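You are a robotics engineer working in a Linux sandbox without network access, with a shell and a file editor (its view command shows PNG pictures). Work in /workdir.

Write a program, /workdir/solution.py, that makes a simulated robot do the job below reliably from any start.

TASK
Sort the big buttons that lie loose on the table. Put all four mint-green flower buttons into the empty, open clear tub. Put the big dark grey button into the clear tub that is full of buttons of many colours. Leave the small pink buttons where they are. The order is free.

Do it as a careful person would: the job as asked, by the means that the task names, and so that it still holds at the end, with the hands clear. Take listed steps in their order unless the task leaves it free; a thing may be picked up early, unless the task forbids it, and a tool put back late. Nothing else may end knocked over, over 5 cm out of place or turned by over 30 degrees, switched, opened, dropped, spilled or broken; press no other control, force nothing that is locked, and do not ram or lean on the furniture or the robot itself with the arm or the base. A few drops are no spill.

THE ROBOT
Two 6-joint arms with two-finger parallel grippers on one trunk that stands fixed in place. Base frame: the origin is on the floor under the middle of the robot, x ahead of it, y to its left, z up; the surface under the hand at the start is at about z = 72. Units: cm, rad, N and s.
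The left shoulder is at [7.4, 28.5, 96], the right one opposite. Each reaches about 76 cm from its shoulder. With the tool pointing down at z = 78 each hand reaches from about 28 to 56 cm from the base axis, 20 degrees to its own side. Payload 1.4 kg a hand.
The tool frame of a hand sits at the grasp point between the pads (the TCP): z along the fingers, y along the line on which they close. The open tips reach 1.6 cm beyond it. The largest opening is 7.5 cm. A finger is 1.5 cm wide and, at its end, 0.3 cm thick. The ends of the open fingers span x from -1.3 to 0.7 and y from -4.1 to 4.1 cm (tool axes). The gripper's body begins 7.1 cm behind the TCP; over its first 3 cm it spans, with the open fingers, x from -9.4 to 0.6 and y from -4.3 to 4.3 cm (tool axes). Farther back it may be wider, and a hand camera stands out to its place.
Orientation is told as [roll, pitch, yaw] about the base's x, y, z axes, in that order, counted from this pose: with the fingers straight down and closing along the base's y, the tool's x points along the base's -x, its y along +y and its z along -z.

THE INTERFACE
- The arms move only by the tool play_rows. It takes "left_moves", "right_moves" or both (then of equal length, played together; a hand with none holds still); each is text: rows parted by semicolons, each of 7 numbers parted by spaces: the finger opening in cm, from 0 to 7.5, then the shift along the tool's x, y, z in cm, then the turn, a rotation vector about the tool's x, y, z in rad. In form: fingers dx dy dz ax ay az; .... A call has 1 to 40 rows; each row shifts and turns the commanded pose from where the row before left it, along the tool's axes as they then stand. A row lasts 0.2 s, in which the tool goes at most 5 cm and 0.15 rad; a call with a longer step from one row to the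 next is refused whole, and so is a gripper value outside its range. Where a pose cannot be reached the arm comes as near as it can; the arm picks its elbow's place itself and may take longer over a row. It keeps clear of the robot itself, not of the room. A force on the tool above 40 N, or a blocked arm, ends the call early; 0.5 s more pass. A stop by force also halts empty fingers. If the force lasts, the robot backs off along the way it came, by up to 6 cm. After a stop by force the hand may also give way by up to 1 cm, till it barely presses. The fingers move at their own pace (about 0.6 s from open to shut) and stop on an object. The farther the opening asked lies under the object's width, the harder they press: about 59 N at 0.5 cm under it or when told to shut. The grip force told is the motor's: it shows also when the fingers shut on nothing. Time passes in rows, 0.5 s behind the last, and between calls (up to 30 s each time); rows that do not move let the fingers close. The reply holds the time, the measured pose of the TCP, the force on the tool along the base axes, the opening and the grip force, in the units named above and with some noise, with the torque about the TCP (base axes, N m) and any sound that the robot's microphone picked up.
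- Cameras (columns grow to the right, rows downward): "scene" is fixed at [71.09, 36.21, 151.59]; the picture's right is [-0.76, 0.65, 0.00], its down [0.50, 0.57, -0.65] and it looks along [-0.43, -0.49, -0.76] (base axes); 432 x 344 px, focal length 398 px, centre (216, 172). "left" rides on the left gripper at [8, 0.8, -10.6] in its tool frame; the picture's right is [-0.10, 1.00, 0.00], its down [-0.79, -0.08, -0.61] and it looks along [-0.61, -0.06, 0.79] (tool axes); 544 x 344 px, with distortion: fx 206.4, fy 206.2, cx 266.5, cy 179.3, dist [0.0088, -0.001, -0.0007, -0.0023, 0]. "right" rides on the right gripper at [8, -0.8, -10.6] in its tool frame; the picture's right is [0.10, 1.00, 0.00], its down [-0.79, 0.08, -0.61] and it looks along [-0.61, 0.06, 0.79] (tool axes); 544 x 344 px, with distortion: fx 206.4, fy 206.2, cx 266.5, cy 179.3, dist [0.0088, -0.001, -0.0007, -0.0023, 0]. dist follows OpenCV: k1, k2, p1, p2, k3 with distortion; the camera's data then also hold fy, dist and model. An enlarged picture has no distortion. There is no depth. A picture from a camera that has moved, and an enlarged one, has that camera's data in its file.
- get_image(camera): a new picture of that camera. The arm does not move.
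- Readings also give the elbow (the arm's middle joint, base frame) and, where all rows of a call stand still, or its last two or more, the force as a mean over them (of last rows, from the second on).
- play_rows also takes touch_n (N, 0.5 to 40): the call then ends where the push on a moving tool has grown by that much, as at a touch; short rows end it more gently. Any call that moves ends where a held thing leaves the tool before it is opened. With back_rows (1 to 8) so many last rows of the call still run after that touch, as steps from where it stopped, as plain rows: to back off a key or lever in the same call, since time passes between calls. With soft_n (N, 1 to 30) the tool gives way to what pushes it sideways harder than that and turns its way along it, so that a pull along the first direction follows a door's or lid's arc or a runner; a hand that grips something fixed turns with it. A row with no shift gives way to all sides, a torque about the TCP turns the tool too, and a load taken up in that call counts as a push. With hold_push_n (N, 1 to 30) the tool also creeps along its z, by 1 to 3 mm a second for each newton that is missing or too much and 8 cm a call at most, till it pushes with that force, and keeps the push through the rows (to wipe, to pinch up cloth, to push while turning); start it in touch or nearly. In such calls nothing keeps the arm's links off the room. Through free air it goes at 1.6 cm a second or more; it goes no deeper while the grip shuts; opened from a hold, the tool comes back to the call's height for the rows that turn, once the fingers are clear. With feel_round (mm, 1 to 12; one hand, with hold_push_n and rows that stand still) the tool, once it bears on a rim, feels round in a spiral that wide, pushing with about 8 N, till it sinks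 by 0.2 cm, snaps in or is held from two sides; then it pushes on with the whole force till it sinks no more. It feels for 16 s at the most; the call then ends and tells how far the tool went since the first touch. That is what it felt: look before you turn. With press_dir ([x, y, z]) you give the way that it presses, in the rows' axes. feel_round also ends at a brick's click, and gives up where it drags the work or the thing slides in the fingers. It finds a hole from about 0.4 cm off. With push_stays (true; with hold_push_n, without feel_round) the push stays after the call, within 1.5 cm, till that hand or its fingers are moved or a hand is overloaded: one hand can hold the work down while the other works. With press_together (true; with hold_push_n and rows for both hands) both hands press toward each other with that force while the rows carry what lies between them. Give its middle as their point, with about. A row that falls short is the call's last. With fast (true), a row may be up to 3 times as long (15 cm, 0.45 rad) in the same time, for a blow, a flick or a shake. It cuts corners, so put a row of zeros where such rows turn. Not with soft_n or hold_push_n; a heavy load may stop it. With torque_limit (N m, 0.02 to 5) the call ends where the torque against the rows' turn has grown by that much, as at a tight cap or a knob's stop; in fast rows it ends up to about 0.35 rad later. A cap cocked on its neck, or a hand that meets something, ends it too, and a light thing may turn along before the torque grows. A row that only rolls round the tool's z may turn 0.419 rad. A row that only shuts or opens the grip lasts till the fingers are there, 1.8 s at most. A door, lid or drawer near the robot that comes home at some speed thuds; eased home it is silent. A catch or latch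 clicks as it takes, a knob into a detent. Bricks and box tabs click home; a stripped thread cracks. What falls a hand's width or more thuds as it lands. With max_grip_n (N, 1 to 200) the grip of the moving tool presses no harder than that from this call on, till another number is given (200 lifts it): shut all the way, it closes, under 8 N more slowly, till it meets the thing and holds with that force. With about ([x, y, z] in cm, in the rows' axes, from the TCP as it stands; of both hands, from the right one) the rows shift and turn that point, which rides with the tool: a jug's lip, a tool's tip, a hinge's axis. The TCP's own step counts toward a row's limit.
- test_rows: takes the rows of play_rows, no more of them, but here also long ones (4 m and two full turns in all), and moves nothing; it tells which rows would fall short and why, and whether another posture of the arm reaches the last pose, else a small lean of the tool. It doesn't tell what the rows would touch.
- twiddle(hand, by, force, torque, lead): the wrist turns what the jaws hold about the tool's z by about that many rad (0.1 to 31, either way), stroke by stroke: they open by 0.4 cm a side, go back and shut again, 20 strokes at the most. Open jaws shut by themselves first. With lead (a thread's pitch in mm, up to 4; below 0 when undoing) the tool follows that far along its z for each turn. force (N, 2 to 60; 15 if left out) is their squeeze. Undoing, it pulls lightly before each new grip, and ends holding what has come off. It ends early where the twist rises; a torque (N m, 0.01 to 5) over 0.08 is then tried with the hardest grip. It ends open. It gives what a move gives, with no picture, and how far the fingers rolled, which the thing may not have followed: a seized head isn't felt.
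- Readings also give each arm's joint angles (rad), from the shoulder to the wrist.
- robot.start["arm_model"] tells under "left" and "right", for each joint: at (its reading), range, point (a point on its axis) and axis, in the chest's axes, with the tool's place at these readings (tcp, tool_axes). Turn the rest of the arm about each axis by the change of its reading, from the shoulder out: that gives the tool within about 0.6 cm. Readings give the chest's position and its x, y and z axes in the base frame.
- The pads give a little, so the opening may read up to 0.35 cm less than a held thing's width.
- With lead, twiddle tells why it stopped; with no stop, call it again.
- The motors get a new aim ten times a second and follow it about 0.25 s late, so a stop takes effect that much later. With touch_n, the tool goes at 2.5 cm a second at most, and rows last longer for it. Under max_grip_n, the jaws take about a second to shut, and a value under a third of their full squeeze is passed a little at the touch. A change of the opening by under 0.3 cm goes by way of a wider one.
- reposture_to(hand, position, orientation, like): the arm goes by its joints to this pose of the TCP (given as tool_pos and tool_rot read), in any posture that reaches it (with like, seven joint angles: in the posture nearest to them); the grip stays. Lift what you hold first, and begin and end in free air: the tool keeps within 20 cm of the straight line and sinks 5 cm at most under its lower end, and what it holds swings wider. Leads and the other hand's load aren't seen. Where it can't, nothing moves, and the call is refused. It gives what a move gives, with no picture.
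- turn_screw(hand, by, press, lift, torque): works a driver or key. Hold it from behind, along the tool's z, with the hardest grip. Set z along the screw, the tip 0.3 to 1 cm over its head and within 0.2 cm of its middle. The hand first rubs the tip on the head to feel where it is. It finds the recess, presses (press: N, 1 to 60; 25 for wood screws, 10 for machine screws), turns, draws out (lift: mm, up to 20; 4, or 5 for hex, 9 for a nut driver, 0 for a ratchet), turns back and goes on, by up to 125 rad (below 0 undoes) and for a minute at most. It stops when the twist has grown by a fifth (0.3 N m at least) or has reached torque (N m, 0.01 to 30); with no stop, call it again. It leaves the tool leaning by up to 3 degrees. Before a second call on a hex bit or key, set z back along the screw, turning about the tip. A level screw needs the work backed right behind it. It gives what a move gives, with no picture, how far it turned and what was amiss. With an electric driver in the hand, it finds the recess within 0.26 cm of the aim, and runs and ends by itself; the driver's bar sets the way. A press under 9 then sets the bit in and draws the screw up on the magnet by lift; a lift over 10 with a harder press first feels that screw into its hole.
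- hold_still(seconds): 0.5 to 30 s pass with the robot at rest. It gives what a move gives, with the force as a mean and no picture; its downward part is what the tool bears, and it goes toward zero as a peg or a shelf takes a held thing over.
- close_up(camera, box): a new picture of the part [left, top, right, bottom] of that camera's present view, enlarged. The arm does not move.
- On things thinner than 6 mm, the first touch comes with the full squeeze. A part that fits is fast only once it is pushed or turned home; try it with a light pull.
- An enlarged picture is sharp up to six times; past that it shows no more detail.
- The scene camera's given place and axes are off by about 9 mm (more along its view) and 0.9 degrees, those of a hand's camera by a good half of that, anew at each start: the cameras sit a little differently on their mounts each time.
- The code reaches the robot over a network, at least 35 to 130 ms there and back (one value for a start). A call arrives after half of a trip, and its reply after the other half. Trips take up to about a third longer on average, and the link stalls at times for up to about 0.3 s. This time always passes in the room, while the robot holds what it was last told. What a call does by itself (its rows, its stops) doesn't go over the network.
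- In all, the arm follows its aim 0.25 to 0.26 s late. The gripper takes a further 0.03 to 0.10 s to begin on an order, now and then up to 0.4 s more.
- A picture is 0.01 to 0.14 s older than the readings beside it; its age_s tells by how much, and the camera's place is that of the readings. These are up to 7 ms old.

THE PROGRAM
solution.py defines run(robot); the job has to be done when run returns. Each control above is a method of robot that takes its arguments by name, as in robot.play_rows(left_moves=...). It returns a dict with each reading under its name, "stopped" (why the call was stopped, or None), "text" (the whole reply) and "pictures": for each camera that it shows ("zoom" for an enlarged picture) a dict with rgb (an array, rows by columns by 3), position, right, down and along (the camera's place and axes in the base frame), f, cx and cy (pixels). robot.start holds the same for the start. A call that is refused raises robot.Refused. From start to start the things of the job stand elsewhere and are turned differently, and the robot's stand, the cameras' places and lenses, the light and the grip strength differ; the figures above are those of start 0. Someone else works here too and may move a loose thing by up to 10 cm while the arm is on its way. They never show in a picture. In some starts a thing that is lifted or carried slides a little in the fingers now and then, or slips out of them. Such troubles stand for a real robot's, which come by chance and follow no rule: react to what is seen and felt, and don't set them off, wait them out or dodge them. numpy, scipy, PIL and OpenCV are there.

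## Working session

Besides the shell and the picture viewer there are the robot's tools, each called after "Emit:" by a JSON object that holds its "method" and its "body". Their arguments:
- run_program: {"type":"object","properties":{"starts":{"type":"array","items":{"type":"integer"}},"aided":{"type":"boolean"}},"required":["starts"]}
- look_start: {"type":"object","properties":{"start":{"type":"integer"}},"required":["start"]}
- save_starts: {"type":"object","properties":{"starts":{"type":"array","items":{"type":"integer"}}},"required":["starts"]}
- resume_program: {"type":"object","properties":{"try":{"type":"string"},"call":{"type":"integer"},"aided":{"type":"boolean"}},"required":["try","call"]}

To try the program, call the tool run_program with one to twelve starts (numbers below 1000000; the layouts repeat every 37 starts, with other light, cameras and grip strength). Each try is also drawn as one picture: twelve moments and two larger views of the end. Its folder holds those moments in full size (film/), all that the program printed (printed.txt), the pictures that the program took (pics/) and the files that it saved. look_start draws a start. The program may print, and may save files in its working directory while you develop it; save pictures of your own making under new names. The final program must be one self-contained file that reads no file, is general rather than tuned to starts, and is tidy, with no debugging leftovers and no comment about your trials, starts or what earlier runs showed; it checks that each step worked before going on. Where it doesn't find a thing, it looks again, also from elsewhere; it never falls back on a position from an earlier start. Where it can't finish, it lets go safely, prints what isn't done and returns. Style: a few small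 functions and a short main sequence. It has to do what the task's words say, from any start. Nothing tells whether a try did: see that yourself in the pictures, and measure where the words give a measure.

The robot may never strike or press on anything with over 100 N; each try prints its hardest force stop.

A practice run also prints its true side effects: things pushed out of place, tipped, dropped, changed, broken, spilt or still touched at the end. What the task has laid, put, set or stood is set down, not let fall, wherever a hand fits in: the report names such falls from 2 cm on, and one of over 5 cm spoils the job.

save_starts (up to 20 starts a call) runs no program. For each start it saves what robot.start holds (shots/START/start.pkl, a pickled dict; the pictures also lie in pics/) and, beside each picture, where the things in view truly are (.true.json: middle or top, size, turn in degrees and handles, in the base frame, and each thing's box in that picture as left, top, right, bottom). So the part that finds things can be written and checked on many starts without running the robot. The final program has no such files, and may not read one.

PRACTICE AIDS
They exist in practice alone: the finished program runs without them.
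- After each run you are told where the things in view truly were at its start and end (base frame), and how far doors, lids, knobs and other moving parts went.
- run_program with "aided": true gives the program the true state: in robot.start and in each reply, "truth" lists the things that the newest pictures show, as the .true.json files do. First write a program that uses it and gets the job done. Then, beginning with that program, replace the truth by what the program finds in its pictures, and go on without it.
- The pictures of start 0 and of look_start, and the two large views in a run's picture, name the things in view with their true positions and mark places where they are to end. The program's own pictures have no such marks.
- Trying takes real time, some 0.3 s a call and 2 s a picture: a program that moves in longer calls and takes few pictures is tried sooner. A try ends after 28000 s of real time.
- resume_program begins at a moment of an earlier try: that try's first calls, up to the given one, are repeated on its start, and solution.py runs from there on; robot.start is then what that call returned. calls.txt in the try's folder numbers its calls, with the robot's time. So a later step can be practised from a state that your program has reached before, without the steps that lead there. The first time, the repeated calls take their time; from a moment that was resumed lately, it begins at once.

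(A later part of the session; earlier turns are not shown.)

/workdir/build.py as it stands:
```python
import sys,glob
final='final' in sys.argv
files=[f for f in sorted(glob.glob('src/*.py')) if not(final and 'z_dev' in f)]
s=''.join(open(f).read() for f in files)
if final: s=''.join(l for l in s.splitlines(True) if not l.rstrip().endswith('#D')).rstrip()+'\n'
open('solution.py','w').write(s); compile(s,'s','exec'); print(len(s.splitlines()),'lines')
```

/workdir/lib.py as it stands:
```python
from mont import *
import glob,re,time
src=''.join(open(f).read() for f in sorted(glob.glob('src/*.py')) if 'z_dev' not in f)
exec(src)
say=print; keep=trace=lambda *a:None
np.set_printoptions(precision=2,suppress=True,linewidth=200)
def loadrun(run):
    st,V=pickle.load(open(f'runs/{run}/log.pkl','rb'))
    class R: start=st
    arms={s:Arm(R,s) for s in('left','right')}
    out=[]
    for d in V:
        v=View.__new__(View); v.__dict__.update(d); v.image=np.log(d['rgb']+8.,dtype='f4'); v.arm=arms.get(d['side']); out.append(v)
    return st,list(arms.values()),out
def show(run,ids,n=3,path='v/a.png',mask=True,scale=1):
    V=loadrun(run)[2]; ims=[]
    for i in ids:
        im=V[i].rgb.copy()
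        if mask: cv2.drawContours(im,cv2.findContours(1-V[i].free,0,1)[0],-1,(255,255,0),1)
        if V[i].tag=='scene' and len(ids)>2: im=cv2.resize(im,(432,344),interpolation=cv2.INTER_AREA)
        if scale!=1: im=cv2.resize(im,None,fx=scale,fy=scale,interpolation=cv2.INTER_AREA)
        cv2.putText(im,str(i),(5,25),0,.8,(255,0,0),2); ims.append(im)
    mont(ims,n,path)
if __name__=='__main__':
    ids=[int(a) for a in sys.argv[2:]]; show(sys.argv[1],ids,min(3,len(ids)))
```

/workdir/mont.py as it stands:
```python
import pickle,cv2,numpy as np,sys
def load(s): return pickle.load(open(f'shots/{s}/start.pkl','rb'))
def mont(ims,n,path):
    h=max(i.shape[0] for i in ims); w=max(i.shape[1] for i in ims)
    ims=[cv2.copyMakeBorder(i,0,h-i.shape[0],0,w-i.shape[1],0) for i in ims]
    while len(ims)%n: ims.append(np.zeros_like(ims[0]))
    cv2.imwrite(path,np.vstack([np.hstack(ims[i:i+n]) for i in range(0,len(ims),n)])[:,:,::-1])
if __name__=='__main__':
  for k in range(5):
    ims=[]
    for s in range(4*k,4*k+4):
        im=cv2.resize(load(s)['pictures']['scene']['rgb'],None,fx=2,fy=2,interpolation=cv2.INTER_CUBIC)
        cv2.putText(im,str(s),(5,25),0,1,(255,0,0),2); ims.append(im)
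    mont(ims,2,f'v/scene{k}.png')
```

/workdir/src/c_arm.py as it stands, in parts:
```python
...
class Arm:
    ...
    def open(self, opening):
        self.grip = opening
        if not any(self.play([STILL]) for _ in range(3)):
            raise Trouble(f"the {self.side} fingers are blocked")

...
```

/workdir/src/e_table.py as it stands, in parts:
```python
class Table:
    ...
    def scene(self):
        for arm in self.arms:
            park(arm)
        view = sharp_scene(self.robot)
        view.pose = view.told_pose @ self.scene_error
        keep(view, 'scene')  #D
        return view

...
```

```bash
cd /workdir && ls shots | head -50 | tr '\n' ' '; echo; ls shots/1/pics; python3 - <<'E'
import json,glob
f=glob.glob('shots/1/pics/*scene.true.json')[0]
d=json.load(open(f))
t=d if isinstance(d,list) else d.get('things',d)
for x in (t if isinstance(t,list) else t.items()):
    print(str(x)[:220])
E
cat runs/018_start38/printed.txt | tail -20
```

```text
0 1 10 11 12 13 14 15 16 17 18 19 2 20 21 22 23 24 25 3 4 5 6 7 8 9 
000_left.json
000_left.png
000_left.true.json
000_right.json
000_right.png
000_right.true.json
000_scene.json
000_scene.png
000_scene.true.json
{'name': '18 mm spare flower button', 'centre': [23.4, -9.7, 72.2], 'size': [1.6, 1.7, 0.3], 'yaw': -151.0, 'tilt': 0, 'foot_top_z': [72.0, 72.3]}
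{'name': 'sorting tub', 'centre': [26.0, -30.6, 74.0], 'size': [8.0, 11.0, 4.0], 'yaw': -57.0, 'tilt': 0, 'foot_top_z': [72.0, 76.0], 'box': [59, 186, 101, 232]}
{'name': '18 mm spare flower button', 'centre': [25.3, -16.5, 72.2], 'size': [1.6, 1.7, 0.3], 'yaw': -97.0, 'tilt': 0, 'foot_top_z': [72.0, 72.3], 'box': [138, 217, 146, 223]}
{'name': '18 mm spare flower button', 'centre': [26.4, -20.8, 72.2], 'size': [1.6, 1.7, 0.3], 'yaw': -129.0, 'tilt': 0, 'foot_top_z': [72.0, 72.3], 'box': [119, 219, 126, 225]}
{'name': '18 mm spare flower button', 'centre': [38.6, -16.0, 72.2], 'size': [1.6, 1.7, 0.3], 'yaw': 114.0, 'tilt': 0, 'foot_top_z': [72.0, 72.3], 'box': [123, 262, 131, 269]}
{'name': '18 mm spare button', 'centre': [43.7, 31.7, 72.2], 'size': [1.8, 1.7, 0.3], 'yaw': 16.0, 'tilt': 0, 'foot_top_z': [72.0, 72.3], 'box': [365, 313, 375, 322]}
{'name': 'mixed button tub', 'top': [35.1, 19.1, 72.2], 'size': [7.2, 12.4], 'yaw': -43.0}
{'name': '15 mm domed button', 'centre': [33.1, 13.3, 72.5], 'size': [1.5, 1.4, 0.3], 'yaw': 24.0, 'tilt': 147, 'foot_top_z': [71.9, 73.2]}
{'name': '10 mm button', 'centre': [31.7, 14.5, 72.6], 'size': [1.0, 1.0, 0.3], 'yaw': -109.0, 'tilt': 147, 'foot_top_z': [72.1, 73.1]}
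{'name': '12.5 mm flower button', 'centre': [30.8, 15.3, 72.6], 'size': [1.1, 1.2, 0.3], 'yaw': -14.0, 'tilt': 23, 'foot_top_z': [72.1, 73.1]}
{'name': '15 mm button', 'centre': [32.9, 15.1, 72.8], 'size': [1.5, 1.4, 0.3], 'yaw': 98.0, 'tilt': 169, 'foot_top_z': [72.5, 73.2], 'box': [277, 256, 284, 262]}
{'name': '15 mm domed button', 'centre': [33.8, 14.4, 72.7], 'size': [1.5, 1.4, 0.3], 'yaw': 134.0, 'tilt': 0, 'foot_top_z': [72.5, 72.9]}
{'name': '12.5 mm flower button', 'centre': [29.2, 16.7, 72.7], 'size': [1.1, 1.2, 0.3], 'yaw': 38.0, 'tilt': 31, 'foot_top_z': [72.2, 73.1]}
{'name': '12.5 mm flower button', 'centre': [35.0, 14.3, 72.8], 'size': [1.1, 1.2, 0.3], 'yaw': 102.0, 'tilt': 167, 'foot_top_z': [72.5, 73.2]}
{'name': '12.5 mm domed button', 'centre': [30.5, 16.5, 72.5], 'size': [1.2, 1.2, 0.3], 'yaw': -142.0, 'tilt': 17, 'foot_top_z': [72.1, 73.0]}
{'name': '15 mm flower button', 'centre': [29.9, 18.0, 73.1], 'size': [1.4, 1.4, 0.3], 'yaw': -6.0, 'tilt': 35, 'foot_top_z': [72.5, 73.8]}
-- moved
A step failed: a mint button was not held.
A step failed: a mint button was not held.
A step failed: no mint button is under the fingers.
A step failed: the fingers met something above the table.
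A step failed: the fingers met something above the table.
All big buttons are in their tubs.
```

View /workdir/runs/018_start38/film.png

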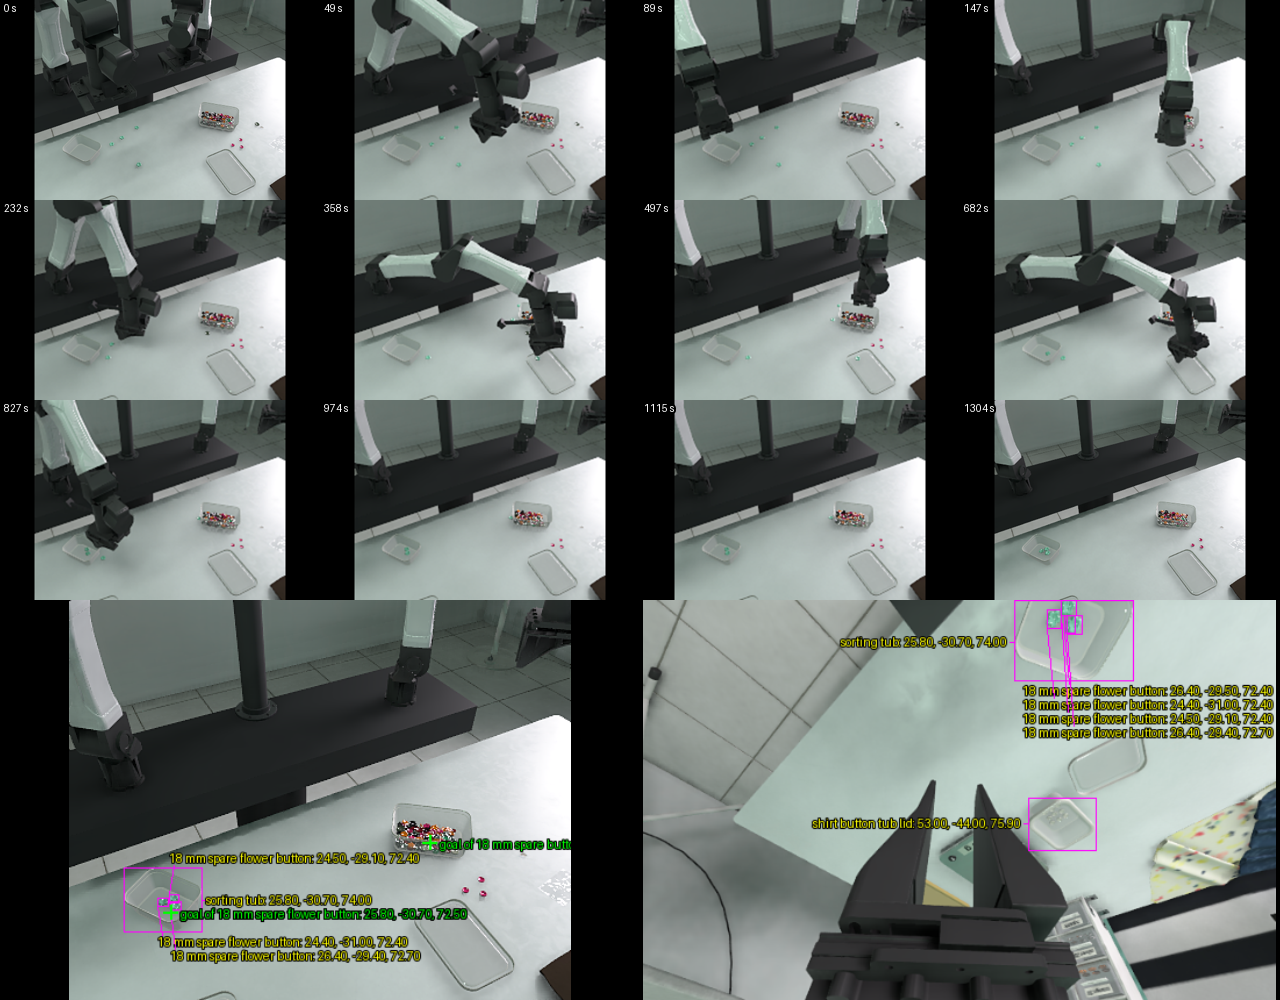

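```bash
cd /workdir && awk -F'[][]' '$2>=482 && $2<=513' runs/018_start38/dev.txt | cut -c1-200; cat seg.sh; cat sh2.py; ls runs/018_start38/pics | wc -l
```

```text
[482]     l 4 dz 0.00 h -0.05 err [-0.46 -0.21] [ 0.7  0.1 -0.1] w 1.59 F [-4.0, 2.1, 7.6] P  
[482] GRIP 1.59
[484]     l 8 dz -7.16 h 4.31 err [-0.12  0.06] [0.1 1.5 0.2] w 1.59 F [0.3, -0.6, -2.5]   
[484] release plan [-0.65  1.52] swing -0.38 tilt 0 cost 0.23 gap 1.58
[487]     l 4 dz -2.55 h 7.15 err [0.66 0.01] [0.1 1.2 0.2] w 1.59 F [-1.6, 1.2, -2.1]   
[489]     l 5 dz 1.83 h 7.35 err [-0.28  0.14] [-1.2 -0.1 -0.1] w 1.59 F [3.9, -0.9, -0.6]   
[491]     l 9 dz 0.00 h 7.35 err [-0.28  0.13] [-1.2 -0.1 -0.1] w 1.59 F [3.7, -2.1, -1.2]   
[491]    view 56 False
[491] follow grey [34.6 18.4] [(array([34.4, 18.6]), 0.57, 0.63)]
[491] release plan [-1.11  1.  ] swing -0.38 tilt 0 cost 0.23 gap 1.57
[494]     l 2 dz 0.33 h 7.06 err [0.25 0.04] [ 0.2 -0.  -0.3] w 1.59 F [2.7, -0.3, 0.2]   
[497]     l 9 dz 0.00 h 7.05 err [0.25 0.04] [ 0.2 -0.1 -0.3] w 1.59 F [1.6, -0.7, -0.5]   
[498]     l 6 dz 0.01 h 5.81 err [-0.39  0.14] [-0.1 -1.1 -0.1] w 1.59 F [-0.9, -0.1, 0.1] P  
[500]     l 6 dz 0.00 h 4.12 err [ 0.03 -0.04] [ 0.1 -0.2  0.1] w 1.59 F [0.8, 0.7, 1.7] P  
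[501]     l 2 dz 0.00 h 3.46 err [ 0.2 -0.1] [0.4 0.6 0.3] w 1.59 F [-1.8, 0.3, 0.7] P  
[502]     l 2 dz 0.01 h 3.08 err [-0.25  0.06] [-0.1 -0.4  0.2] w 1.59 F [-0.5, 1.3, 2.3] P  
[503]     l 2 dz 0.00 h 2.51 err [ 0.03 -0.02] [-0.1 -0.4  0.1] w 1.59 F [0.6, -0.4, 1.9] P  
[504]     l 2 dz 0.01 h 2.01 err [ 0.28 -0.1 ] [0.1 0.4 0.1] w 1.59 F [-2.1, 0.9, 1.5] P  
[504] RELEASE 2.01
[505]     l 2 dz 0.00 h 1.86 err [ 0.31 -0.13] [0.2 0.7 0.1] w 2.50 F [-2.7, 0.8, 0.8]   
[507]     l 8 dz -5.16 h 6.43 err [ 0.28 -0.08] [0.  0.7 0.1] w 2.50 F [0.4, 0.3, -2.4]   
[507]    view 57 False
[507] follow grey [34.4 18.6] [(array([34.2, 18.4]), 0.54, 0.56)]
[511]     l 13 dz -16.73 h 23.90 err [ 0.05 -0.08] [0.5 0.5 0.3] w 2.50 F [0.2, -0.3, -1.6]   
[513]     l 9 dz 0.00 h 23.91 err [ 0.04 -0.08] [0.5 0.5 0.3] w 2.50 F [0.1, -0.1, -1.9]   
[513] grasp plan [ 29.39 -24.59] swing 0.76 tilt -0.15 cost 0.60
#!/bin/bash
awk -F'[][]' -v a=$2 -v b=$3 '$2>=a && $2<=b' runs/$1/dev.txt | sed 's/{.touch_n.: 16}//; s/array//g; s/  */ /g' | grep -v -E 'follow|dz 0.00 .* w 3' | cut -c1-${4:-125}
from lib import *
def multi(specs,n=3,path='v/a.png',scale=1):
    ims=[];cache={}
    for sp in specs:
        run,i=sp.split(':'); 
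        if run not in cache: cache[run]=loadrun(run)[2]
        for j in i.split(','):
            v=cache[run][int(j)]; im=v.rgb.copy()
            cv2.drawContours(im,cv2.findContours(1-v.free,0,1)[0],-1,(255,255,0),1)
            if v.tag=='scene': im=cv2.resize(im,(432,344),interpolation=cv2.INTER_AREA)
            cv2.putText(im,run[-7:]+':'+j,(5,25),0,.8,(255,0,0),2)
            if scale!=1: im=cv2.resize(im,None,fx=scale,fy=scale,interpolation=cv2.INTER_AREA)
            ims.append(im)
    mont(ims,min(n,len(ims)),path)
if __name__=='__main__': multi(sys.argv[1:])
404
```

```bash
cd /workdir && python3 - <<'E'
from lib import *
V=loadrun('018_start38')[2]
ims=[]
for j in (56,57):
    v=V[j]; ims.append(cv2.resize(v.rgb[40:240,140:400],None,fx=3,fy=3,interpolation=cv2.INTER_CUBIC))
mont(ims,2,'v/a.png')
E
grep -E "follow grey" runs/018_start38/dev.txt | cut -c1-140
```

```text
[105] follow grey [34.4 18.4] [(array([35. , 18.4]), 0.36, 0.46)]
[421] follow grey [35.  18.4] [(array([34.2, 18.4]), 0.64, 0.62), (array([34.2, 18.4]), 0.6, 0.53), (array([34.4, 18.8]), 0.48, 0.5), (array
[453] follow grey [34.2 18.6] [(array([34.6, 18.4]), 0.4, 0.52)]
[491] follow grey [34.6 18.4] [(array([34.4, 18.6]), 0.57, 0.63)]
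[507] follow grey [34.4 18.6] [(array([34.2, 18.4]), 0.54, 0.56)]
[547] follow grey [34.2 18.4] [(array([34.4, 19. ]), 0.42, 0.52)]
[585] follow grey [34.4 19. ] [(array([34.4, 19.4]), 0.57, 0.58)]
[666] follow grey [34.4 19.4] [(array([35.2, 20. ]), 0.36, 0.47)]
[793] follow grey [35.2 20. ] [(array([34.4, 18.8]), 0.64, 0.64), (array([34.2, 19. ]), 0.67, 0.57), (array([34.8, 18.8]), 0.51, 0.56), (arr
[887] follow grey [34.6 19. ] [(array([35. , 19.6]), 0.34, 0.52)]
[974] follow grey [35.  19.6] [(array([32.2, 16.6]), 0.63, 0.61), (array([32., 17.]), 0.62, 0.48), (array([32.2, 16.6]), 0.7, 0.58), (array(
[1008] follow grey [31.6 15.8] [(array([32.4, 16.8]), 0.46, 0.52)]
[1012] follow grey [32.4 16.8] [(array([32.4, 17. ]), 0.42, 0.53)]
[1091] follow grey [32.4 17. ] [(array([32.6, 17. ]), 0.63, 0.61), (array([32.2, 17.4]), 0.61, 0.52), (array([32.8, 17. ]), 0.46, 0.44), (ar
[1126] follow grey [32.4 17. ] [(array([32.8, 17.4]), 0.47, 0.54)]
[1205] follow grey [32.8 17.4] [(array([33. , 17.6]), 0.63, 0.62), (array([32.8, 18. ]), 0.65, 0.56), (array([33.2, 18. ]), 0.43, 0.4), (arr
[1241] follow grey [33.  17.8] [(array([33., 18.]), 0.42, 0.54)]
```

View /workdir/v/a.png

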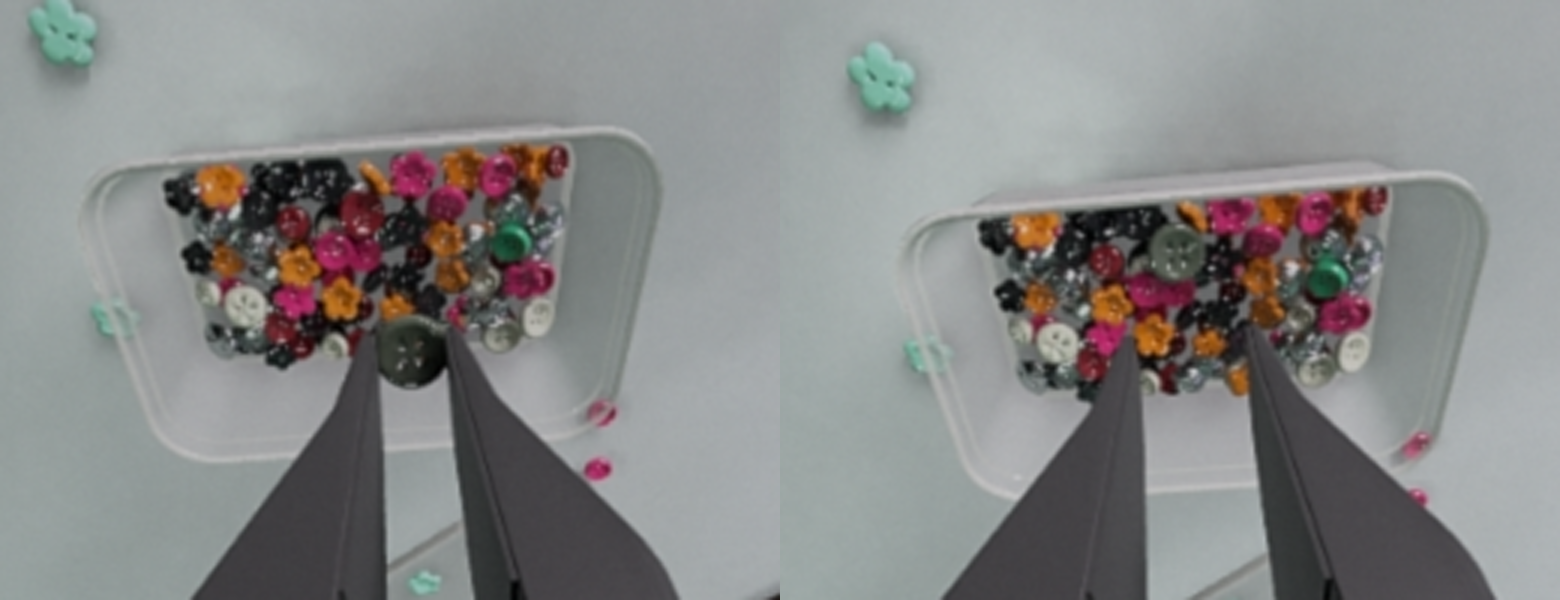

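```bash
cd /workdir && python3 build.py final && awk 'length>120' solution.py | wc -l && grep -n -E "say\(|keep\(|trace\(|#D|STRESS|open\(" solution.py; cp solution.py v/final_b.py; cp -r src src_019; python3 -m pyflakes solution.py 2>/dev/null
```

```text
822 lines
0
410:    def open(self, opening):
776:    arm.open(RELEASE_OPENING)
791:        arm.open(RELEASE_OPENING)
```

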